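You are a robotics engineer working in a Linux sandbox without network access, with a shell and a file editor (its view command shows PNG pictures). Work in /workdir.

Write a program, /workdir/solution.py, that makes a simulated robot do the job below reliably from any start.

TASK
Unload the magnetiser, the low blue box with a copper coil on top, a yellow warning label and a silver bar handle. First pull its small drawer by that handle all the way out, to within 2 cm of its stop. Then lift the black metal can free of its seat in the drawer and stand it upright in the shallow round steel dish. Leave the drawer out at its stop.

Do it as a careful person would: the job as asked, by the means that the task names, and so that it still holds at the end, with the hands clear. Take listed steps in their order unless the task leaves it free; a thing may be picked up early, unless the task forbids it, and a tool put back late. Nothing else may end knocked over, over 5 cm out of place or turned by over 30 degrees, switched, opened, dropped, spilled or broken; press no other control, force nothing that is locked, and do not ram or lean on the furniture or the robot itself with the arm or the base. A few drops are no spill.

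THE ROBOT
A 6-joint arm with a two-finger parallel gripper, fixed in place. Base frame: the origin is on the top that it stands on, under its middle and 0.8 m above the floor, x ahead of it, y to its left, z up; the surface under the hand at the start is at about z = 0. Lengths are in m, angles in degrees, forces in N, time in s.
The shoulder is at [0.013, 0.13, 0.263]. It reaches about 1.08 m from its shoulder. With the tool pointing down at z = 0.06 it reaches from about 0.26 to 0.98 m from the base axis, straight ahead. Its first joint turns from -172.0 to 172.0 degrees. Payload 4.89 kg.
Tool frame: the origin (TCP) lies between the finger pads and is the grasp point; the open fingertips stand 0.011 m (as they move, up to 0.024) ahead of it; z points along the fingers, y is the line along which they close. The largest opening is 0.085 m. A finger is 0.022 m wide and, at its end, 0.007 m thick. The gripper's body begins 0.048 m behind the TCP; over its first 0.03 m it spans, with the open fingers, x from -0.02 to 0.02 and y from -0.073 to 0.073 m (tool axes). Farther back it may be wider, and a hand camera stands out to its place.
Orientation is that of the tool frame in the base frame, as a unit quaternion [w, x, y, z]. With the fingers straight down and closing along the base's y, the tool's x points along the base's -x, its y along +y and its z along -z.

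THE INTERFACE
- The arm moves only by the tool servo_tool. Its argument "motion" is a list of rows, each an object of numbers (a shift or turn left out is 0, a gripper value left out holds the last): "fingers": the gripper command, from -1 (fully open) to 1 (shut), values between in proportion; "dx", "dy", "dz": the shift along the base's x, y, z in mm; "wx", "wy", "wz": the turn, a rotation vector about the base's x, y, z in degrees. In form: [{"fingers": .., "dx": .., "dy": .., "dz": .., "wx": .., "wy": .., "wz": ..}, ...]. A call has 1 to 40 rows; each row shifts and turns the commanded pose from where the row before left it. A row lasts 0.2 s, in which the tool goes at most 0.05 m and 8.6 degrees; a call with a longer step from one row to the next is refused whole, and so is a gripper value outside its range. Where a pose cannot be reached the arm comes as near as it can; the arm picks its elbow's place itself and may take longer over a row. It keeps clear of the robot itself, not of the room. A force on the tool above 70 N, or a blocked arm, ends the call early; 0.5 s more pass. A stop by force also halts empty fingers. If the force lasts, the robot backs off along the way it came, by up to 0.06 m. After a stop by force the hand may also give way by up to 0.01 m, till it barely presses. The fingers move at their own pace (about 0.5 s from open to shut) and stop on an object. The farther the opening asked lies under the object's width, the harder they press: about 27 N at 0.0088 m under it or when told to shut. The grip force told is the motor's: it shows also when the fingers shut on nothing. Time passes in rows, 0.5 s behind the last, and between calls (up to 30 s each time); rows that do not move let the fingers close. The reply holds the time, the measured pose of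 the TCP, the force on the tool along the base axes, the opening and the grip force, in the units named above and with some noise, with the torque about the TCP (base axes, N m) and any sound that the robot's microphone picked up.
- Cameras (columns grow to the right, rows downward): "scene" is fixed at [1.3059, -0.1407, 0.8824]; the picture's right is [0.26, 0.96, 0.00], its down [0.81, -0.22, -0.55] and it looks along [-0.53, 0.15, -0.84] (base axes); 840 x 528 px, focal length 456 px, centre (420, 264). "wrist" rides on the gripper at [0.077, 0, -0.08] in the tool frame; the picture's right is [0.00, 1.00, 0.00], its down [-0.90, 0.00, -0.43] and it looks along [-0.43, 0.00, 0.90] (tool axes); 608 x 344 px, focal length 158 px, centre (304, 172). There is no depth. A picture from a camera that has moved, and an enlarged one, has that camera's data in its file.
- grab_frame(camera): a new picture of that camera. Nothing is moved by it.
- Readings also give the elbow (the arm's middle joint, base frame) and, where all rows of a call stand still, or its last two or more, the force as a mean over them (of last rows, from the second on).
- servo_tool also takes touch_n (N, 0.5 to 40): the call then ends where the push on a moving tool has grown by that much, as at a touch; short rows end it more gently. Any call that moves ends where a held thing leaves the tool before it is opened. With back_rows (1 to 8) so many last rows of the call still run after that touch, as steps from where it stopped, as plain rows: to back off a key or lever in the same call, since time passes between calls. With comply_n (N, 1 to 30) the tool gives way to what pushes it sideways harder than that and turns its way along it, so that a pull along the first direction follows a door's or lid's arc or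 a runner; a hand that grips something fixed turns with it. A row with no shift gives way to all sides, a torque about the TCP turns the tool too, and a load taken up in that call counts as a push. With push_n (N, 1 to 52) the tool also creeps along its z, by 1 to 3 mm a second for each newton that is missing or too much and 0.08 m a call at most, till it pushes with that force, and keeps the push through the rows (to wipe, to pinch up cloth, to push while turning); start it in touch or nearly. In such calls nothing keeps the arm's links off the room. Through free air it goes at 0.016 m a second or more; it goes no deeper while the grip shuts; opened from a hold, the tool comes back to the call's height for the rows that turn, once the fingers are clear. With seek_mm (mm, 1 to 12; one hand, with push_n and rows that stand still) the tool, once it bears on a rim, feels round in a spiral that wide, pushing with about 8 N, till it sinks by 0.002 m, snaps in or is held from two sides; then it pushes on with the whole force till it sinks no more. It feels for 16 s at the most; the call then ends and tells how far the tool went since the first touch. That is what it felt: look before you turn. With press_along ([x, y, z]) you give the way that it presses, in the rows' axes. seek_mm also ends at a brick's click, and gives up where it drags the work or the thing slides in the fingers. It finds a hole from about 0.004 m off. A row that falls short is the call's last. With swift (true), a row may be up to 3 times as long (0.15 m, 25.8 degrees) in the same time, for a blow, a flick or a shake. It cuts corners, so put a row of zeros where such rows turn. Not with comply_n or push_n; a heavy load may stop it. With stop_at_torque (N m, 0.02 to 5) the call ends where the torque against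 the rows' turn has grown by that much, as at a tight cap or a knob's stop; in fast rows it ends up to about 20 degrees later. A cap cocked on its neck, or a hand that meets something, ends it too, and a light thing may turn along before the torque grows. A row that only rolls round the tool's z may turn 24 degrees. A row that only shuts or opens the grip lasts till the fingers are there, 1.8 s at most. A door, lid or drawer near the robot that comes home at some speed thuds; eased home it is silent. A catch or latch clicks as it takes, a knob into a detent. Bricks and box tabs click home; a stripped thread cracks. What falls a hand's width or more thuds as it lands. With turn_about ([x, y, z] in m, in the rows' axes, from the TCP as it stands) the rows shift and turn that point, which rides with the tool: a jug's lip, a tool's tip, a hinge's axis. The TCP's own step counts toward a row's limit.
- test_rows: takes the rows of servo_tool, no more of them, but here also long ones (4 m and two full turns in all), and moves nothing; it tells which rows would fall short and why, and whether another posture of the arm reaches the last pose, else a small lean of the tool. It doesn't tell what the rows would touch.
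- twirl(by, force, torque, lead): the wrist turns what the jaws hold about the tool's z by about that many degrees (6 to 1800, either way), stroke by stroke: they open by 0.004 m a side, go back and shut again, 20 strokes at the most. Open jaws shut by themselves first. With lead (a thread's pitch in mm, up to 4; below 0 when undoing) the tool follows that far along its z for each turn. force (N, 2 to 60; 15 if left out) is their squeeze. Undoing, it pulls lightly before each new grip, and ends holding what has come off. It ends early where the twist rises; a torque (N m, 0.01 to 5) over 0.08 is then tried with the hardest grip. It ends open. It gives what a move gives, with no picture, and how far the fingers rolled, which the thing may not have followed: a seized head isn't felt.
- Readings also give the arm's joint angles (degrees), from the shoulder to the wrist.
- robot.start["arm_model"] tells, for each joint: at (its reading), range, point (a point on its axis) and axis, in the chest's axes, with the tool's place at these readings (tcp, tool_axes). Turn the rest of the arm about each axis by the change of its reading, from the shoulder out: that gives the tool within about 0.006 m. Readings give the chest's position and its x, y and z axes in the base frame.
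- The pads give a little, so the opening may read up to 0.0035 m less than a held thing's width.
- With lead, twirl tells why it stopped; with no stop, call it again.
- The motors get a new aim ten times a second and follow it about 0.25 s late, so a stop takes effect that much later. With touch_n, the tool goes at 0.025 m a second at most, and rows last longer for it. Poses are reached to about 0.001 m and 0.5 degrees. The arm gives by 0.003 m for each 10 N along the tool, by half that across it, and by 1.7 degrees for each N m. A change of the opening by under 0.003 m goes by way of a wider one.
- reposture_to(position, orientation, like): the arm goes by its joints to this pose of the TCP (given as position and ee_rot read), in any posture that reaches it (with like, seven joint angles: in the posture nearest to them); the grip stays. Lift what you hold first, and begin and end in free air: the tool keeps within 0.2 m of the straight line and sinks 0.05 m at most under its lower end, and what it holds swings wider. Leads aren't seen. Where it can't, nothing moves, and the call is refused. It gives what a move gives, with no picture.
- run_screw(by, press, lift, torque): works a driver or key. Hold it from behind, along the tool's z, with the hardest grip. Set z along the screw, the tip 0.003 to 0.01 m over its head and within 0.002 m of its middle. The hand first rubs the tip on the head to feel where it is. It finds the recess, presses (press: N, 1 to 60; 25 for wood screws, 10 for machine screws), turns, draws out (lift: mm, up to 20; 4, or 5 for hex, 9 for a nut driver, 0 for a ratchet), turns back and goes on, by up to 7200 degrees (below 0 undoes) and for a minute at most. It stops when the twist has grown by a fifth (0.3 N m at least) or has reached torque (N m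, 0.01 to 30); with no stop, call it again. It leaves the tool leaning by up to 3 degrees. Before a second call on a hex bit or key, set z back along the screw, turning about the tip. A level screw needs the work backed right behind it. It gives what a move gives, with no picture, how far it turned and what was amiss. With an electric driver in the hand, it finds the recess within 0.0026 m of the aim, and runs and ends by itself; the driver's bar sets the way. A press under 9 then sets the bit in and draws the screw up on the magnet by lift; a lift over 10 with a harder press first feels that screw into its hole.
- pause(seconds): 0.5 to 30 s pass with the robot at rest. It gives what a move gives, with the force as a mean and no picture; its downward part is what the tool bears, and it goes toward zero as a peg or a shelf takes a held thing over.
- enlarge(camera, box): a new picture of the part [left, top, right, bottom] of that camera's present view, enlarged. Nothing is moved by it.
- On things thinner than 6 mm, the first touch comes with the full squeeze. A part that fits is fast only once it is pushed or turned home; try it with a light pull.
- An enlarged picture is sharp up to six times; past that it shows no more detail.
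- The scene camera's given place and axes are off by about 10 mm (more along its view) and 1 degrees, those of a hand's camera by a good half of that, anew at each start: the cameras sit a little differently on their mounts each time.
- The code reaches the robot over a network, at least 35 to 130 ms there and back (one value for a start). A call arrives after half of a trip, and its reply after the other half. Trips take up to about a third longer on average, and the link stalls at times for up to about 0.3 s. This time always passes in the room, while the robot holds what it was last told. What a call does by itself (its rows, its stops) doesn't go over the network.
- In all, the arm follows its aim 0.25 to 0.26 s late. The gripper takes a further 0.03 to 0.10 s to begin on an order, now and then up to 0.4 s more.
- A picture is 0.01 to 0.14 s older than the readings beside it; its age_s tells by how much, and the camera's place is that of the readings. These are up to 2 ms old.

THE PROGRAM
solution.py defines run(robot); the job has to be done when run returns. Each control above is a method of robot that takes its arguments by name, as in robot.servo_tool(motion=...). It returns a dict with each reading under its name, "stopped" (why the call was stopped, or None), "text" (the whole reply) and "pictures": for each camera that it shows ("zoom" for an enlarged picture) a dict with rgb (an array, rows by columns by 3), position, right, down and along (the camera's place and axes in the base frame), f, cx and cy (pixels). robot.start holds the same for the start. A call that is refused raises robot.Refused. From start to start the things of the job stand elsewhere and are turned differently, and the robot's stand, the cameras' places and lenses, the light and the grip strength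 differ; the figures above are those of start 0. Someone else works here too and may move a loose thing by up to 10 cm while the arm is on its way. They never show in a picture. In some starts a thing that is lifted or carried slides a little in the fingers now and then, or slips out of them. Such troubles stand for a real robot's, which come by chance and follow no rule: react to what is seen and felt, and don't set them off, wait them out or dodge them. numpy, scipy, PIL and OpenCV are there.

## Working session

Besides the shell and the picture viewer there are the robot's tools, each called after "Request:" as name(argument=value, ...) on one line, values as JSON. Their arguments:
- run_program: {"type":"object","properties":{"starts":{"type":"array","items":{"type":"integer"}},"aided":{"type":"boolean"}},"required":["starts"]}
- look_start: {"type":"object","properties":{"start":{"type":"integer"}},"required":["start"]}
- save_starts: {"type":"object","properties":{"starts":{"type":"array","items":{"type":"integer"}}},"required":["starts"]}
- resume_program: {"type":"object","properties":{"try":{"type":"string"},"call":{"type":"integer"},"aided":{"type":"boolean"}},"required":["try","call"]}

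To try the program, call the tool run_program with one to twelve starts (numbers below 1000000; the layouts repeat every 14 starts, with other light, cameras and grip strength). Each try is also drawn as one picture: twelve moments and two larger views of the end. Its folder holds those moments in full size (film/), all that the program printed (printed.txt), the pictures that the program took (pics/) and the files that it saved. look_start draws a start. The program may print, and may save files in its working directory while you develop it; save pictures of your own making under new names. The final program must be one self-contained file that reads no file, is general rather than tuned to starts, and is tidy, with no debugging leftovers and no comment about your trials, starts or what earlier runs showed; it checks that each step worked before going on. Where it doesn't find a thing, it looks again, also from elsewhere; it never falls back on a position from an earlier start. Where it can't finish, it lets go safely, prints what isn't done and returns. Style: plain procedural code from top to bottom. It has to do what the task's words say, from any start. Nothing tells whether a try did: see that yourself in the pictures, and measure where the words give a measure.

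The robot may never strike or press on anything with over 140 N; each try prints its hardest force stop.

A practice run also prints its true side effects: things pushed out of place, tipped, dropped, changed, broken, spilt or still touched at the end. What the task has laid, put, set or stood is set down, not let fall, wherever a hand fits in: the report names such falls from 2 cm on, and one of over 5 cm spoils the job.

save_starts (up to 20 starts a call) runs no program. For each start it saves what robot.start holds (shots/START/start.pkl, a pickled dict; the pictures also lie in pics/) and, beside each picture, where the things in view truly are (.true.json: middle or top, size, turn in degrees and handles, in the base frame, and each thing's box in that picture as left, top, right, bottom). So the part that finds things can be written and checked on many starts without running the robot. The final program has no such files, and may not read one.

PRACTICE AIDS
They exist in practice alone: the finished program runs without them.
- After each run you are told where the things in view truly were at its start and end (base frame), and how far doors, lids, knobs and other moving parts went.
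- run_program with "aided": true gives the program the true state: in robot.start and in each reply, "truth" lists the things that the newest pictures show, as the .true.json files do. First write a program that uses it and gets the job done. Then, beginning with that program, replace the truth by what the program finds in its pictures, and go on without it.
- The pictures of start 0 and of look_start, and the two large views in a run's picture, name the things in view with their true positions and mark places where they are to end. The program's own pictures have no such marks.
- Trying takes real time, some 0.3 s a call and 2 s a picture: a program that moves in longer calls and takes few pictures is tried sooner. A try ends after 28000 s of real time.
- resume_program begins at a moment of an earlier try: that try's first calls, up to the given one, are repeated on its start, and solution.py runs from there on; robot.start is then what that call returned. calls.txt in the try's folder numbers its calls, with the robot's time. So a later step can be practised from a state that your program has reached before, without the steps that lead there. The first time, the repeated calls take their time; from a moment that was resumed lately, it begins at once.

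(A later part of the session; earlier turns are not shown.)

Request:
run_program(starts=[0,12], aided=true)

```text
start 0: the program ran to its end; ended at 131 s after 63 calls; force stops 0; side effects: none; picture: runs/007_start0/film.png
truly, at the start (base frame, m): magnetiser drawer middle [0.66, 0.21, 0.048], slid to 0.0 (shut 0.0, open 0.17); steel parts dish middle [1.099, 0.027, 0.021], turned 121.0 degrees; balancing machine start button middle [0.297, 0.182, 0.074], slid to -0.0 (shut 0.0, open 0.006); balancing machine power switch middle [0.223, 0.174, 0.074], turned to -0.0 degrees (shut 0.0, open 90.0)
truly, at the end (base frame, m): magnetiser drawer middle [0.66, 0.041, 0.048], slid to 0.1689 (shut 0.0, open 0.17); magnet can middle [1.101, 0.029, 0.057], turned 84.0 degrees; steel parts dish middle [1.099, 0.027, 0.021], turned 121.0 degrees; magnetiser power switch middle [0.856, 0.164, 0.152], turned to -0.0 degrees (shut 0.0, open 90.0); magnetiser voltage dial middle [0.93, 0.164, 0.152], turned to -0.0 degrees (shut 0.0, open 180.0); magnetiser pulse button middle [0.893, 0.172, 0.074], slid to -0.0 (shut 0.0, open 0.006); magnetiser charge button middle [1.004, 0.172, 0.152], slid to -0.0 (shut 0.0, open 0.006)
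truly, parts that move: magnetiser drawer slides from 0 (shut) to 170 (open) mm: 0 at the start, 0 to 170 on the way, 168.9 at the end; balancing machine start button slides from 0 (shut) to 6 (open) mm: -0 at the start, -0 to -0 on the way, -0 at the end; balancing machine power switch turns from 0 (shut) to 90 (open) degrees: -0 at the start, -0 to -0 on the way, -0 at the end; magnetiser power switch turns from 0 (shut) to 90 (open) degrees: -0 at the start, -0 to -0 on the way, -0 at the end; magnetiser voltage dial turns from 0 (shut) to 180 (open) degrees: -0 at the start, -0 to -0 on the way, -0 at the end; magnetiser pulse button slides from 0 (shut) to 6 (open) mm: -0 at the start, -0 to -0 on the way, -0 at the end; magnetiser charge button slides from 0 (shut) to 6 (open) mm: -0 at the start, -0 to -0 on the way, -0 at the end; magnetiser dump button slides from 0 (shut) to 6 (open) mm: -0 at the start, -0 to -0 on the way, -0 at the end
Done: the drawer is out at its stop and the can stands in the dish.

start 12: the program ran to its end; ended at 119 s after 58 calls; force stops 0; side effects: none; picture: runs/007_start12/film.png
truly, at the start (base frame, m): magnetiser drawer middle [0.66, 0.21, 0.048], slid to -0.0 (shut 0.0, open 0.17); steel parts dish middle [0.816, -0.057, 0.021], turned -52.0 degrees; armature middle [0.2, -0.03, 0.02], turned 7.0 degrees
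truly, at the end (base frame, m): magnetiser drawer middle [0.66, 0.04, 0.048], slid to 0.17 (shut 0.0, open 0.17); magnet can middle [0.817, -0.053, 0.057], turned -39.0 degrees; steel parts dish middle [0.816, -0.057, 0.021], turned -52.0 degrees; magnetiser power switch middle [0.856, 0.165, 0.152], turned to -0.0 degrees (shut 0.0, open 90.0); magnetiser voltage dial middle [0.93, 0.165, 0.152], turned to -0.0 degrees (shut 0.0, open 180.0); magnetiser pulse button middle [0.893, 0.173, 0.074], slid to -0.0 (shut 0.0, open 0.006); magnetiser charge button middle [1.004, 0.173, 0.152], slid to -0.0 (shut 0.0, open 0.006)
truly, parts that move: magnetiser drawer slides from 0 (shut) to 170 (open) mm: -0 at the start, -0 to 170 on the way, 170 at the end; magnetiser power switch turns from 0 (shut) to 90 (open) degrees: -0 at the start, -0 to -0 on the way, -0 at the end; magnetiser voltage dial turns from 0 (shut) to 180 (open) degrees: -0 at the start, -0 to -0 on the way, -0 at the end; magnetiser pulse button slides from 0 (shut) to 6 (open) mm: -0 at the start, -0 to -0 on the way, -0 at the end; magnetiser charge button slides from 0 (shut) to 6 (open) mm: -0 at the start, -0 to -0 on the way, -0 at the end; magnetiser dump button slides from 0 (shut) to 6 (open) mm: -0 at the start, -0 to -0 on the way, -0 at the end
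Done: the drawer is out at its stop and the can stands in the dish.
```

```bash
cd /workdir; cat runs/007_start0/notes.txt; echo; cat runs/007_start12/notes.txt; ls runs/007_start0 runs/007_start0/pics; cat runs/007_start0/calls.txt | cut -c1-200
```

```text
51.4 drawer True 0.1705 0.1699 [('steel', [1.099, 0.027, 0.021], 0)]
56.8 dish [1.0985 0.028  0.0419] 0.9762 [('magne', [0.694, 0.074, 0.073], 0), ('steel', [1.099, 0.027, 0.021], 0)]
60.5 can1 [0.6945 0.075  0.0724 0.     0.    ] 0.6901 [('steel', [1.099, 0.027, 0.021], 0)]
62.8 can2 [0.6952 0.075  0.0724 0.     0.    ] 0.7486 2 [('magne', [0.694, 0.074, 0.073], 0), ('steel', [1.099, 0.027, 0.021], 0)]
62.8 grasp True [  0.6952   0.075    0.0929 -15.     -50.      -0.    ] [  0.747    0.0611   0.1379 -15.     -50.      -0.    ] 0.0077 0.022 [('magne', [0.694, 0.074, 0.073], 0), ('steel', [1.099, 0.027, 0.021], 0)]
72.1 recheck 0.9631 [0.6945 0.0745 0.0724 0.     0.    ] 0.9348 [('magne', [0.694, 0.074, 0.073], 0), ('steel', [1.099, 0.027, 0.021], 0)]
78.5 grip True 0.0621 [('magne', [0.694, 0.076, 0.073], 0), ('steel', [1.099, 0.027, 0.021], 0)]
82.7 lifted True 0.0621 [0.13, 0.05, -4.72] [('magne', [0.731, 0.069, 0.123], 0), ('steel', [1.099, 0.027, 0.021], 0)]
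82.7 release True [   1.0985    0.028     0.0769 -150.      -50.        0.    ] [('magne', [0.731, 0.069, 0.123], 0), ('steel', [1.099, 0.027, 0.021], 0)]
97.3 dish [1.101  0.029  0.0419] 0.5471 [('magne', [0.979, -0.04, 0.198], 0), ('steel', [1.099, 0.027, 0.021], 0)]
104.8 setdown True [ 0.0001 -0.0001 -0.0011 -0.2335  0.2132  0.0204] stopped in row 20: the force on the tool changed by as much as was asked; the commanded pose now lies on the row's line, as far along as the tool got [('magne', [1.101, 0.029, 0.057], 0), ('steel', [1.099, 0.027, 0.021], 0)]
117.2 dish [1.098  0.028  0.0419] 0.8299 [('magne', [1.101, 0.029, 0.057], 0), ('steel', [1.099, 0.027, 0.021], 0)]
120.6 can1 [1.1005 0.03   0.0564 0.     0.    ] 0.794 [('magne', [1.101, 0.029, 0.057], 0), ('steel', [1.099, 0.027, 0.021], 0)]
123.6 can2 [1.0997 0.0304 0.0564 0.     0.    ] 0.7735 2 [('magne', [1.101, 0.029, 0.057], 0), ('steel', [1.099, 0.027, 0.021], 0)]
127.0 drawer 0.1705 0.1686 [('magne', [1.101, 0.029, 0.057], 0), ('steel', [1.099, 0.027, 0.021], 0)]

52.8 drawer True 0.1689 0.1696 [('steel', [0.816, -0.057, 0.021], 0)]
55.8 dish [ 0.8175 -0.057   0.0424] 0.9013 [('magne', [0.66, 0.031, 0.073], 0), ('steel', [0.816, -0.057, 0.021], 0)]
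59.4 can1 [0.659  0.0285 0.0729 0.     0.    ] 0.4958 [('steel', [0.816, -0.057, 0.021], 0)]
61.1 can2 [0.6601 0.0281 0.0729 0.     0.    ] 0.4997 2 [('magne', [0.66, 0.031, 0.073], 0), ('steel', [0.816, -0.057, 0.021], 0)]
61.1 grasp True [  0.6601   0.0281   0.0854 -82.5      0.       0.    ] [  0.6601   0.0281   0.1554 -82.5      0.       0.    ] 0.0169 0.03 [('magne', [0.66, 0.031, 0.073], 0), ('steel', [0.816, -0.057, 0.021], 0)]
72.6 recheck 0.6415 [0.661  0.034  0.0729 0.     0.    ] 0.4979 [('magne', [0.66, 0.031, 0.073], 0), ('steel', [0.816, -0.057, 0.021], 0)]
78.9 grip True 0.0612 [('magne', [0.661, 0.031, 0.073], 0), ('steel', [0.816, -0.057, 0.021], 0)]
82.4 lifted True 0.0612 [-0.12, 0.14, -4.48] [('magne', [0.661, 0.03, 0.123], 1), ('steel', [0.816, -0.057, 0.021], 0)]
82.4 release True [  0.8175  -0.057    0.0694 -82.5      0.       0.    ] [('magne', [0.661, 0.03, 0.123], 1), ('steel', [0.816, -0.057, 0.021], 0)]
88.8 dish [0.682  0.014  0.0424] 0.2614 [('magne', [0.817, -0.054, 0.126], 1), ('steel', [0.816, -0.057, 0.021], 0)]
91.2 dish [ 0.8175 -0.0585  0.0424] 0.7958 [('magne', [0.827, -0.134, 0.157], 1), ('steel', [0.816, -0.057, 0.021], 0)]
98.0 setdown True [ 0.0001  0.0015  0.0004  0.2036  0.1617 -0.0109] stopped in row 20: the force on the tool changed by as much as was asked; the commanded pose now lies on the row's line, as far along as the tool got [('magne', [0.817, -0.053, 0.057], 1), ('steel', [0.816, -0.057, 0.021], 0)]
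106.1 dish [ 0.8175 -0.057   0.0424] 0.9133 [('magne', [0.817, -0.053, 0.057], 0), ('steel', [0.816, -0.057, 0.021], 0)]
109.1 can1 [ 0.8165 -0.053   0.0569  0.      0.    ] 0.698 [('magne', [0.817, -0.053, 0.057], 0), ('steel', [0.816, -0.057, 0.021], 0)]
111.4 can2 [ 0.8165 -0.053   0.0569  0.      0.    ] 0.7621 2 [('magne', [0.817, -0.053, 0.057], 0), ('steel', [0.816, -0.057, 0.021], 0)]
115.5 drawer 0.1689 0.1693 [('magne', [0.817, -0.053, 0.057], 0), ('steel', [0.816, -0.057, 0.021], 0)]
runs/007_start0:
calls.txt
film
film.png
job.npz
notes.txt
pics
printed.txt
solution.py

runs/007_start0/pics:
000_scene.json
000_scene.png
000_wrist.json
000_wrist.png
003_wrist.json
003_wrist.png
004_zoom.json
004_zoom.png
007_zoom.json
007_zoom.png
009_zoom.json
009_zoom.png
012_zoom.json
012_zoom.png
015_zoom.json
015_zoom.png
018_zoom.json
018_zoom.png
031_zoom.json
031_zoom.png
033_wrist.json
033_wrist.png
036_wrist.json
036_wrist.png
037_zoom.json
037_zoom.png
039_zoom.json
039_zoom.png
042_zoom.json
042_zoom.png
046_zoom.json
046_zoom.png
054_wrist.json
054_wrist.png
056_wrist.json
056_wrist.png
059_wrist.json
059_wrist.png
060_zoom.json
060_zoom.png
069_wrist.json
069_wrist.png
070_zoom.json
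070_zoom.png
072_wrist.json
072_wrist.png
075_zoom.json
075_zoom.png
077_zoom.json
077_zoom.png
1 1.4 s servo_tool
2 4.7 s servo_tool
3 4.8 s grab_frame
4 4.8 s enlarge
5 9.3 s servo_tool
6 9.3 s enlarge
7 13.7 s servo_tool
8 13.8 s enlarge
9 17.2 s servo_tool
10 17.2 s enlarge
11 23.6 s servo_tool
12 23.6 s enlarge
13 29.0 s servo_tool
14 29.1 s enlarge
15 30.5 s servo_tool
16 32.7 s servo_tool
17 36.0 s servo_tool
18 37.2 s servo_tool
19 45.1 s servo_tool
20 46.3 s servo_tool
21 47.5 s servo_tool
22 49.2 s servo_tool
23 51.4 s servo_tool
24 51.5 s enlarge
25 54.3 s servo_tool
26 54.3 s grab_frame
27 56.8 s servo_tool
28 56.8 s grab_frame
29 57.1 s enlarge
30 60.5 s servo_tool
31 60.5 s enlarge
32 62.8 s servo_tool
33 62.9 s enlarge
34 67.3 s servo_tool
35 72.1 s servo_tool
36 72.1 s enlarge
37 76.8 s servo_tool
38 78.5 s servo_tool
39 82.7 s servo_tool
40 91.4 s servo_tool
41 92.8 s servo_tool
42 92.8 s grab_frame
43 95.0 s servo_tool
44 95.1 s grab_frame
45 97.3 s servo_tool
46 97.3 s grab_frame
47 97.4 s enlarge
48 100.2 s servo_tool
49 104.8 s servo_tool
50 105.9 s servo_tool
51 107.9 s servo_tool
52 116.5 s servo_tool
53 117.2 s servo_tool
54 117.3 s grab_frame
55 117.8 s enlarge
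56 120.6 s servo_tool
57 120.6 s grab_frame
58 123.6 s servo_tool
59 123.6 s enlarge
60 127.0 s servo_tool
61 127.1 s enlarge
62 129.7 s servo_tool
63 130.8 s servo_tool
```

View /workdir/runs/007_start0/film.png

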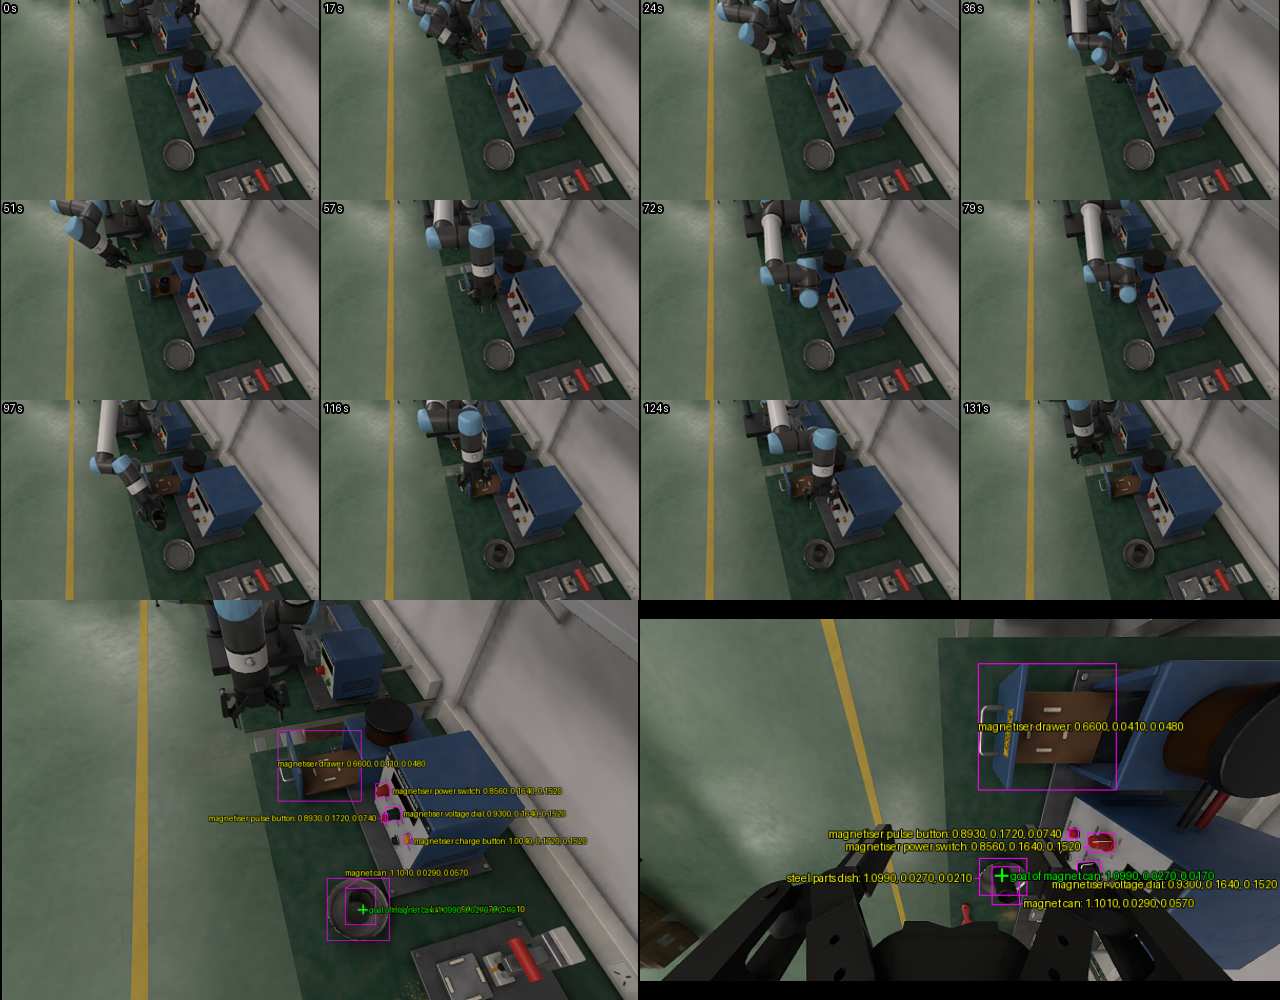

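Request:
run_program(starts=[15,16,17,18,19,20,21])

```text
start 15: the program ran to its end; ended at 121 s after 57 calls; force stops 0; side effects: none; picture: runs/008_start15/film.png
truly, at the start (base frame, m): magnetiser drawer middle [0.66, 0.21, 0.048], slid to 0.0 (shut 0.0, open 0.17); steel parts dish middle [1.003, 0.047, 0.021], turned -20.0 degrees
truly, at the end (base frame, m): magnetiser drawer middle [0.66, 0.04, 0.048], slid to 0.1696 (shut 0.0, open 0.17); magnet can middle [1.003, 0.048, 0.057], turned 87.0 degrees; steel parts dish middle [1.003, 0.047, 0.021], turned -20.0 degrees; magnetiser power switch middle [0.856, 0.165, 0.152], turned to -0.0 degrees (shut 0.0, open 90.0); magnetiser voltage dial middle [0.93, 0.165, 0.152], turned to -0.0 degrees (shut 0.0, open 180.0); magnetiser pulse button middle [0.893, 0.173, 0.074], slid to -0.0 (shut 0.0, open 0.006); magnetiser charge button middle [1.004, 0.173, 0.152], slid to -0.0 (shut 0.0, open 0.006)
truly, parts that move: magnetiser drawer slides from 0 (shut) to 170 (open) mm: 0 at the start, 0 to 170 on the way, 169.6 at the end; magnetiser power switch turns from 0 (shut) to 90 (open) degrees: -0 at the start, -0 to -0 on the way, -0 at the end; magnetiser voltage dial turns from 0 (shut) to 180 (open) degrees: -0 at the start, -0 to -0 on the way, -0 at the end; magnetiser pulse button slides from 0 (shut) to 6 (open) mm: -0 at the start, -0 to -0 on the way, -0 at the end; magnetiser charge button slides from 0 (shut) to 6 (open) mm: -0 at the start, -0 to -0 on the way, -0 at the end; magnetiser dump button slides from 0 (shut) to 6 (open) mm: -0 at the start, -0 to -0 on the way, -0 at the end; balancing machine start button slides from 0 (shut) to 6 (open) mm: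 -0 at the start, -0 to -0 on the way, -0 at the end; balancing machine power switch turns from 0 (shut) to 90 (open) degrees: -0 at the start, -0 to -0 on the way, -0 at the end
Done: the drawer is out at its stop and the can stands in the dish.

start 16: the program ran to its end; ended at 116 s after 55 calls; force stops 0; side effects: none; picture: runs/008_start16/film.png
truly, at the start (base frame, m): magnetiser drawer middle [0.66, 0.21, 0.048], slid to 0.0 (shut 0.0, open 0.17); steel parts dish middle [0.952, -0.006, 0.021], turned 168.0 degrees
truly, at the end (base frame, m): magnetiser drawer middle [0.66, 0.04, 0.048], slid to 0.1699 (shut 0.0, open 0.17); magnet can middle [0.951, -0.006, 0.057], turned 90.0 degrees; steel parts dish middle [0.952, -0.006, 0.021], turned 168.0 degrees; magnetiser power switch middle [0.856, 0.165, 0.152], turned to -0.0 degrees (shut 0.0, open 90.0); magnetiser voltage dial middle [0.93, 0.165, 0.152], turned to -0.0 degrees (shut 0.0, open 180.0); magnetiser pulse button middle [0.893, 0.173, 0.074], slid to -0.0 (shut 0.0, open 0.006); magnetiser charge button middle [1.004, 0.173, 0.152], slid to -0.0 (shut 0.0, open 0.006)
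truly, parts that move: magnetiser drawer slides from 0 (shut) to 170 (open) mm: 0 at the start, 0 to 170 on the way, 169.9 at the end; magnetiser power switch turns from 0 (shut) to 90 (open) degrees: -0 at the start, -0 to -0 on the way, -0 at the end; magnetiser voltage dial turns from 0 (shut) to 180 (open) degrees: -0 at the start, -0 to -0 on the way, -0 at the end; magnetiser charge button slides from 0 (shut) to 6 (open) mm: -0 at the start, -0 to -0 on the way, -0 at the end; magnetiser dump button slides from 0 (shut) to 6 (open) mm: -0 at the start, -0 to -0 on the way, -0 at the end; balancing machine start button slides from 0 (shut) to 6 (open) mm: -0 at the start, -0 to -0 on the way, -0 at the end; balancing machine power switch turns from 0 (shut) to 90 (open) degrees: -0 at the start, -0 to -0 on the way, -0 at the end; magnetiser pulse button slides from 0 (shut) to 6 (open) mm: -0 at the start, -0 to -0 on the way, -0 at the end
Done: the drawer is out at its stop and the can stands in the dish.

start 17: the program ran to its end; ended at 119 s after 57 calls; force stops 0; side effects: none; picture: runs/008_start17/film.png
truly, at the start (base frame, m): magnetiser drawer middle [0.66, 0.21, 0.048], slid to 0.0 (shut 0.0, open 0.17); steel parts dish middle [1.024, 0.027, 0.021], turned -97.0 degrees; armature middle [0.2, -0.03, 0.02], turned 7.0 degrees; balancing machine start button middle [0.297, 0.183, 0.074], slid to -0.0 (shut 0.0, open 0.006); balancing machine power switch middle [0.223, 0.175, 0.074], turned to -0.0 degrees (shut 0.0, open 90.0)
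truly, at the end (base frame, m): magnetiser drawer middle [0.66, 0.04, 0.048], slid to 0.1695 (shut 0.0, open 0.17); magnet can middle [1.021, 0.026, 0.057], turned 147.0 degrees; steel parts dish middle [1.024, 0.027, 0.021], turned -97.0 degrees; magnetiser power switch middle [0.856, 0.165, 0.152], turned to -0.0 degrees (shut 0.0, open 90.0); magnetiser voltage dial middle [0.93, 0.165, 0.152], turned to -0.0 degrees (shut 0.0, open 180.0); magnetiser pulse button middle [0.893, 0.173, 0.074], slid to -0.0 (shut 0.0, open 0.006); magnetiser charge button middle [1.004, 0.173, 0.152], slid to -0.0 (shut 0.0, open 0.006)
truly, parts that move: magnetiser drawer slides from 0 (shut) to 170 (open) mm: 0 at the start, 0 to 170 on the way, 169.5 at the end; balancing machine start button slides from 0 (shut) to 6 (open) mm: -0 at the start, -0 to -0 on the way, -0 at the end; balancing machine power switch turns from 0 (shut) to 90 (open) degrees: -0 at the start, -0 to -0 on the way, -0 at the end; magnetiser power switch turns from 0 (shut) to 90 (open) degrees: -0 at the start, -0 to -0 on the way, -0 at the end; magnetiser voltage dial turns from 0 (shut) to 180 (open) degrees: -0 at the start, -0 to -0 on the way, -0 at the end; magnetiser pulse button slides from 0 (shut) to 6 (open) mm: -0 at the start, -0 to -0 on the way, -0 at the end; magnetiser charge button slides from 0 (shut) to 6 (open) mm: -0 at the start, -0 to -0 on the way, -0 at the end; magnetiser dump button slides from 0 (shut) to 6 (open) mm: -0 at the start, -0 to -0 on the way, -0 at the end
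Done: the drawer is out at its stop and the can stands in the dish.

start 18: the program ran to its end; ended at 119 s after 57 calls; force stops 0; side effects: none; picture: runs/008_start18/film.png
truly, at the start (base frame, m): magnetiser drawer middle [0.66, 0.21, 0.048], slid to 0.0 (shut 0.0, open 0.17); steel parts dish middle [0.914, 0.002, 0.021], turned 47.0 degrees
truly, at the end (base frame, m): magnetiser drawer middle [0.66, 0.04, 0.048], slid to 0.17 (shut 0.0, open 0.17); magnet can middle [0.917, 0.005, 0.057], turned 132.0 degrees; steel parts dish middle [0.914, 0.002, 0.021], turned 47.0 degrees; magnetiser power switch middle [0.856, 0.164, 0.152], turned to -0.0 degrees (shut 0.0, open 90.0); magnetiser voltage dial middle [0.93, 0.164, 0.152], turned to -0.0 degrees (shut 0.0, open 180.0); magnetiser pulse button middle [0.893, 0.172, 0.074], slid to -0.0 (shut 0.0, open 0.006); magnetiser charge button middle [1.004, 0.172, 0.152], slid to -0.0 (shut 0.0, open 0.006)
truly, parts that move: magnetiser drawer slides from 0 (shut) to 170 (open) mm: 0 at the start, 0 to 170 on the way, 170 at the end; magnetiser power switch turns from 0 (shut) to 90 (open) degrees: -0 at the start, -0 to -0 on the way, -0 at the end; magnetiser voltage dial turns from 0 (shut) to 180 (open) degrees: -0 at the start, -0 to -0 on the way, -0 at the end; magnetiser pulse button slides from 0 (shut) to 6 (open) mm: -0 at the start, -0 to -0 on the way, -0 at the end; magnetiser charge button slides from 0 (shut) to 6 (open) mm: -0 at the start, -0 to -0 on the way, -0 at the end; magnetiser dump button slides from 0 (shut) to 6 (open) mm: -0 at the start, -0 to -0 on the way, -0 at the end; balancing machine start button slides from 0 (shut) to 6 (open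) mm: -0 at the start, -0 to -0 on the way, -0 at the end; balancing machine power switch turns from 0 (shut) to 90 (open) degrees: -0 at the start, -0 to -0 on the way, -0 at the end
Done: the drawer is out at its stop and the can stands in the dish.

start 19: the program ran to its end; ended at 158 s after 73 calls; force stops 0; side effects: none; picture: runs/008_start19/film.png
truly, at the start (base frame, m): magnetiser drawer middle [0.66, 0.21, 0.048], slid to 0.0 (shut 0.0, open 0.17); steel parts dish middle [1.01, 0.013, 0.021], turned 90.0 degrees; armature middle [0.2, -0.03, 0.02], turned 7.0 degrees; balancing machine start button middle [0.297, 0.183, 0.074], slid to -0.0 (shut 0.0, open 0.006)
truly, at the end (base frame, m): magnetiser drawer middle [0.66, 0.041, 0.048], slid to 0.1684 (shut 0.0, open 0.17); magnet can middle [1.012, 0.015, 0.057], turned -16.0 degrees; steel parts dish middle [1.01, 0.013, 0.021], turned 90.0 degrees; magnetiser power switch middle [0.856, 0.165, 0.152], turned to -0.0 degrees (shut 0.0, open 90.0); magnetiser voltage dial middle [0.93, 0.165, 0.152], turned to -0.0 degrees (shut 0.0, open 180.0); magnetiser pulse button middle [0.893, 0.173, 0.074], slid to -0.0 (shut 0.0, open 0.006); magnetiser charge button middle [1.004, 0.173, 0.152], slid to -0.0 (shut 0.0, open 0.006)
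truly, parts that move: magnetiser drawer slides from 0 (shut) to 170 (open) mm: 0 at the start, 0 to 170 on the way, 168.4 at the end; balancing machine start button slides from 0 (shut) to 6 (open) mm: -0 at the start, -0 to -0 on the way, -0 at the end; magnetiser power switch turns from 0 (shut) to 90 (open) degrees: -0 at the start, -0 to -0 on the way, -0 at the end; magnetiser voltage dial turns from 0 (shut) to 180 (open) degrees: -0 at the start, -0 to -0 on the way, -0 at the end; magnetiser pulse button slides from 0 (shut) to 6 (open) mm: -0 at the start, -0 to -0 on the way, -0 at the end; magnetiser charge button slides from 0 (shut) to 6 (open) mm: -0 at the start, -0 to -0 on the way, -0 at the end; magnetiser dump button slides from 0 (shut) to 6 (open) mm: -0 at the start, -0 to -0 on the way, -0 at the end; balancing machine power switch turns from 0 (shut) to 90 (open) degrees: -0 at the start, -0 to -0 on the way, -0 at the end
Done: the drawer is out at its stop and the can stands in the dish.

start 20: the program ran to its end; ended at 118 s after 57 calls; force stops 0; side effects: none; picture: runs/008_start20/film.png
truly, at the start (base frame, m): magnetiser drawer middle [0.66, 0.21, 0.048], slid to 0.0 (shut 0.0, open 0.17); steel parts dish middle [1.065, -0.001, 0.021], turned -140.0 degrees; magnetiser power switch middle [0.856, 0.165, 0.152], turned to -0.0 degrees (shut 0.0, open 90.0)
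truly, at the end (base frame, m): magnetiser drawer middle [0.66, 0.04, 0.048], slid to 0.1698 (shut 0.0, open 0.17); magnet can middle [1.063, -0.003, 0.057], turned -33.0 degrees; steel parts dish middle [1.065, -0.001, 0.021], turned -140.0 degrees; magnetiser power switch middle [0.856, 0.165, 0.152], turned to -0.0 degrees (shut 0.0, open 90.0); magnetiser voltage dial middle [0.93, 0.165, 0.152], turned to -0.0 degrees (shut 0.0, open 180.0); magnetiser pulse button middle [0.893, 0.173, 0.074], slid to -0.0 (shut 0.0, open 0.006); magnetiser charge button middle [1.004, 0.173, 0.152], slid to -0.0 (shut 0.0, open 0.006)
truly, parts that move: magnetiser drawer slides from 0 (shut) to 170 (open) mm: 0 at the start, 0 to 170 on the way, 169.8 at the end; magnetiser power switch turns from 0 (shut) to 90 (open) degrees: -0 at the start, -0 to -0 on the way, -0 at the end; magnetiser voltage dial turns from 0 (shut) to 180 (open) degrees: -0 at the start, -0 to -0 on the way, -0 at the end; magnetiser pulse button slides from 0 (shut) to 6 (open) mm: -0 at the start, -0 to -0 on the way, -0 at the end; magnetiser charge button slides from 0 (shut) to 6 (open) mm: -0 at the start, -0 to -0 on the way, -0 at the end; magnetiser dump button slides from 0 (shut) to 6 (open) mm: -0 at the start, -0 to -0 on the way, -0 at the end; balancing machine start button slides from 0 (shut) to 6 (open) mm: -0 at the start, -0 to -0 on the way, -0 at the end; balancing machine power switch turns from 0 (shut) to 90 (open) degrees: -0 at the start, -0 to -0 on the way, -0 at the end
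Done: the drawer is out at its stop and the can stands in the dish.

start 21: the program ran to its end; ended at 115 s after 57 calls; force stops 0; side effects: none; picture: runs/008_start21/film.png
truly, at the start (base frame, m): magnetiser drawer middle [0.66, 0.21, 0.048], slid to 0.0 (shut 0.0, open 0.17); steel parts dish middle [0.982, 0.002, 0.021], turned -148.0 degrees; armature middle [0.2, -0.03, 0.02], turned 7.0 degrees
truly, at the end (base frame, m): magnetiser drawer middle [0.66, 0.04, 0.048], slid to 0.17 (shut 0.0, open 0.17); magnet can middle [0.983, 0.004, 0.057], turned 90.0 degrees; steel parts dish middle [0.982, 0.002, 0.021], turned -148.0 degrees; magnetiser power switch middle [0.856, 0.165, 0.152], turned to -0.0 degrees (shut 0.0, open 90.0); magnetiser voltage dial middle [0.93, 0.165, 0.152], turned to -0.0 degrees (shut 0.0, open 180.0); magnetiser pulse button middle [0.893, 0.173, 0.074], slid to -0.0 (shut 0.0, open 0.006); magnetiser charge button middle [1.004, 0.173, 0.152], slid to -0.0 (shut 0.0, open 0.006)
truly, parts that move: magnetiser drawer slides from 0 (shut) to 170 (open) mm: 0 at the start, 0 to 170 on the way, 170 at the end; magnetiser power switch turns from 0 (shut) to 90 (open) degrees: -0 at the start, -0 to -0 on the way, -0 at the end; magnetiser voltage dial turns from 0 (shut) to 180 (open) degrees: -0 at the start, -0 to -0 on the way, -0 at the end; magnetiser pulse button slides from 0 (shut) to 6 (open) mm: -0 at the start, -0 to -0 on the way, -0 at the end; magnetiser charge button slides from 0 (shut) to 6 (open) mm: -0 at the start, -0 to -0 on the way, -0 at the end; magnetiser dump button slides from 0 (shut) to 6 (open) mm: -0 at the start, -0 to -0 on the way, -0 at the end; balancing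 machine start button slides from 0 (shut) to 6 (open) mm: -0 at the start, -0 to -0 on the way, -0 at the end; balancing machine power switch turns from 0 (shut) to 90 (open) degrees: -0 at the start, -0 to -0 on the way, -0 at the end
Done: the drawer is out at its stop and the can stands in the dish.
```

```bash
cd /workdir; for s in 15 16 17 18 19 20 21; do echo "== $s"; cut -c1-150 runs/008_start$s/notes.txt | grep -v "^[0-9.]* can1"; done
```

```text
== 15
52.0 drawer True 0.1708 0.1697 
54.9 dish [1.0025 0.046  0.0427] 0.7562 
60.8 can2 [0.6592 0.0752 0.0732 0.     0.    ] 0.6827 2 
60.8 grasp True [   0.6592    0.0752    0.0937 -135.      -20.       -0.    ] [   0.6423    0.0583    0.1595 -135.      -20.       -0.    ] 0.0168 0.0
74.1 recheck 0.9054 [0.6605 0.0755 0.0732 0.     0.    ] 0.9691 
80.6 grip True 0.0613 
83.8 lifted True 0.0613 [0.11, 0.06, -4.77] 
83.8 release True [   1.0025    0.046     0.0777 -135.      -20.        0.    ] 
90.2 dish [1.0035 0.046  0.0427] 0.6438 
97.1 setdown True [-0.0011  0.001   0.0026  0.1121 -0.0716 -0.0136] stopped in row 19: the force on the tool changed by as much as was asked; the comm
107.1 dish [1.0025 0.0455 0.0427] 0.6671 
112.4 can2 [1.001  0.0471 0.0572 0.     0.    ] 0.7504 2 
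116.5 drawer 0.1708 0.1692 
== 16
51.9 drawer True 0.1686 0.17 
54.9 dish [ 0.9505 -0.0065  0.0423] 0.976 
61.1 can2 [0.6585 0.0735 0.0728 0.     0.    ] 0.7446 2 
61.1 grasp True [   0.6585    0.0735    0.0853 -127.5      -5.       -0.    ] [   0.6548    0.0687    0.155  -127.5      -5.       -0.    ] 0.0158 0.0
74.0 recheck 0.6492 [0.6585 0.062  0.0728 0.     0.    ] 0.5056 
80.5 grip True 0.0594 
83.8 lifted True 0.0594 [0.08, 0.02, -4.5] 
83.8 release True [   0.9505   -0.0065    0.0693 -127.5      -5.        0.    ] 
88.3 dish [ 0.9525 -0.0055  0.0423] 0.5989 
94.7 setdown True [-0.0005 -0.0002  0.001   0.1208  0.183   0.0811] stopped in row 19: the force on the tool changed by as much as was asked; the comm
103.1 dish [ 0.9505 -0.0065  0.0423] 0.9775 
108.2 can2 [ 0.948  -0.0064  0.0568  0.      0.    ] 0.7619 2 
112.3 drawer 0.1686 0.1701 
== 17
51.5 drawer True 0.1697 0.1701 
54.6 dish [1.023  0.0285 0.0415] 0.8676 
60.6 can2 [0.6887 0.0754 0.072  0.     0.    ] 0.7179 2 
60.6 grasp True [   0.6887    0.0754    0.0925 -127.5     -20.       -0.    ] [   0.6887    0.0754    0.1625 -127.5     -20.       -0.    ] 0.0174 0.0
72.7 recheck 0.8047 [0.688  0.0765 0.072  0.     0.    ] 0.7717 
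79.1 grip True 0.0604 
82.5 lifted True 0.0604 [-0.14, 0.07, -4.54] 
82.5 release True [   1.023     0.0285    0.0765 -135.      -20.        0.    ] 
88.7 dish [1.024  0.0285 0.0415] 0.7957 
95.6 setdown True [ 0.0004 -0.0002  0.0014 -0.2289  0.01   -0.1184] stopped in row 20: the force on the tool changed by as much as was asked; the comm
105.5 dish [1.023  0.028  0.0415] 0.8512 
110.8 can2 [1.0195 0.0275 0.056  0.     0.    ] 0.7806 2 
114.9 drawer 0.1697 0.1691 
== 18
52.1 drawer True 0.1699 0.1703 
54.9 dish [0.915  0.0025 0.0415] 0.9813 
61.1 can2 [0.6632 0.098  0.072  0.     0.    ] 0.7798 2 
61.1 grasp True [   0.6632    0.098     0.0925 -120.      -30.       -0.    ] [   0.6457    0.0677    0.1531 -120.      -30.       -0.    ] 0.0184 0.0
73.8 recheck 0.9251 [0.662 0.1   0.072 0.    0.   ] 0.9372 
80.2 grip True 0.06 
83.9 lifted True 0.06 [-0.33, 0.05, -4.45] 
83.9 release True [   0.915     0.0025    0.0765 -120.      -30.        0.    ] 
90.2 dish [0.915  0.0025 0.0415] 0.7596 
96.5 setdown True [ 0.001  -0.      0.0116 -0.1153  0.1859  0.0463] stopped in row 17: the force on the tool changed by as much as was asked; the comm
106.1 dish [0.9145 0.002  0.0415] 0.9837 
110.9 can2 [0.9157 0.0051 0.056  0.     0.    ] 0.76 2 
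115.1 drawer 0.1699 0.1702 
== 19
51.2 drawer True 0.1689 0.1701 
54.1 dish [1.01   0.0135 0.0422] 0.8922 
60.6 can2 [0.6542 0.1055 0.0727 0.     0.    ] 0.8191 2 
60.6 grasp True [   0.6542    0.1055    0.0932 -105.      -30.       -0.    ] [   0.6452    0.0717    0.1538 -105.      -30.       -0.    ] 0.0211 0.0
72.2 recheck 0.9845 [0.6535 0.105  0.0727 0.     0.    ] 0.9782 
78.7 grip True 0.0598 
82.4 lifted False 0.0001 [-0.24, 0.33, 0.3] 
82.4 SLIP [   0.6514    0.089     0.1518 -105.3042  -30.0876   -0.2417] stopped in row 15: the held thing left the tool; the commanded pose is now the
95.8 dish [1.01   0.0135 0.0422] 0.9741 
101.8 can2 [0.668  0.0909 0.0727 0.     0.    ] 0.7741 2 
101.8 grasp True [   0.668     0.0909    0.0932 -127.5     -30.       -0.    ] [   0.6467    0.0631    0.1538 -127.5     -30.       -0.    ] 0.0167 0.
113.2 recheck 0.9215 [0.667  0.089  0.0727 0.     0.    ] 0.9485 
119.4 grip True 0.0646 
123.0 lifted True 0.0594 [-0.24, -0.03, -4.56] 
123.0 release True [   1.01      0.0135    0.0772 -127.5     -30.        0.    ] 
129.9 dish [1.0105 0.0135 0.0422] 0.7736 
134.8 setdown True [ 0.0013  0.0009  0.0433  0.0513 -0.273   0.215 ] stopped in row 9: the force on the tool changed by as much as was asked; the comm
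144.8 dish [1.0095 0.013  0.0422] 0.8455 
150.0 can2 [1.0105 0.0156 0.0567 0.     0.    ] 0.7528 2 
154.2 drawer 0.1689 0.1683 
== 20
50.6 drawer True 0.1697 0.17 
53.5 dish [ 1.0655 -0.002   0.0422] 0.8522 
58.8 can2 [0.6712 0.1197 0.0727 0.     0.    ] 0.6628 2 
58.8 grasp True [  0.6712   0.1197   0.0932 -97.5    -35.      -0.    ] [  0.666    0.0799   0.1505 -97.5    -35.      -0.    ] 0.0199 0.022 
68.9 recheck 0.9886 [0.6695 0.117  0.0727 0.     0.    ] 0.9897 
74.7 grip True 0.0593 
79.0 lifted True 0.0593 [0.13, -0.06, -4.2] 
79.0 release True [   1.0655   -0.002     0.0772 -142.5     -35.        0.    ] 
86.2 dish [ 1.066  -0.001   0.0422] 0.687 
93.2 setdown True [-0.0009 -0.0002  0.      0.0661 -0.208  -0.0834] stopped in row 20: the force on the tool changed by as much as was asked; the comm
104.7 dish [ 1.0655 -0.002   0.0422] 0.8167 
109.4 can2 [ 1.063  -0.004   0.0567  0.      0.    ] 0.7541 2 
113.4 drawer 0.1697 0.1699 
== 21
51.1 drawer True 0.1704 0.1699 
53.6 dish [0.9815 0.003  0.0417] 0.9772 
59.7 can2 [0.6601 0.0745 0.0722 0.     0.    ] 0.7312 2 
59.7 grasp True [   0.6601    0.0745    0.0847 -127.5      -5.       -0.    ] [   0.6564    0.0697    0.1544 -127.5      -5.       -0.    ] 0.0158 0.0
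72.7 recheck 0.5687 [0.661  0.078  0.0722 0.     0.    ] 0.5694 
78.5 grip True 0.062 
81.7 lifted True 0.062 [-0.11, -0.09, -4.24] 
81.7 release True [   0.9815    0.003     0.0687 -127.5      -5.        0.    ] 
87.9 dish [0.982  0.0035 0.0417] 0.879 
94.7 setdown True [ 0.0006  0.0005 -0.0012  0.0201  0.0781  0.1277] stopped in row 21: the force on the tool changed by as much as was asked; the comm
103.0 dish [0.9815 0.003  0.0417] 0.8973 
107.4 can2 [0.9815 0.0051 0.0562 0.     0.    ] 0.8069 2 
111.5 drawer 0.1704 0.1699 
```

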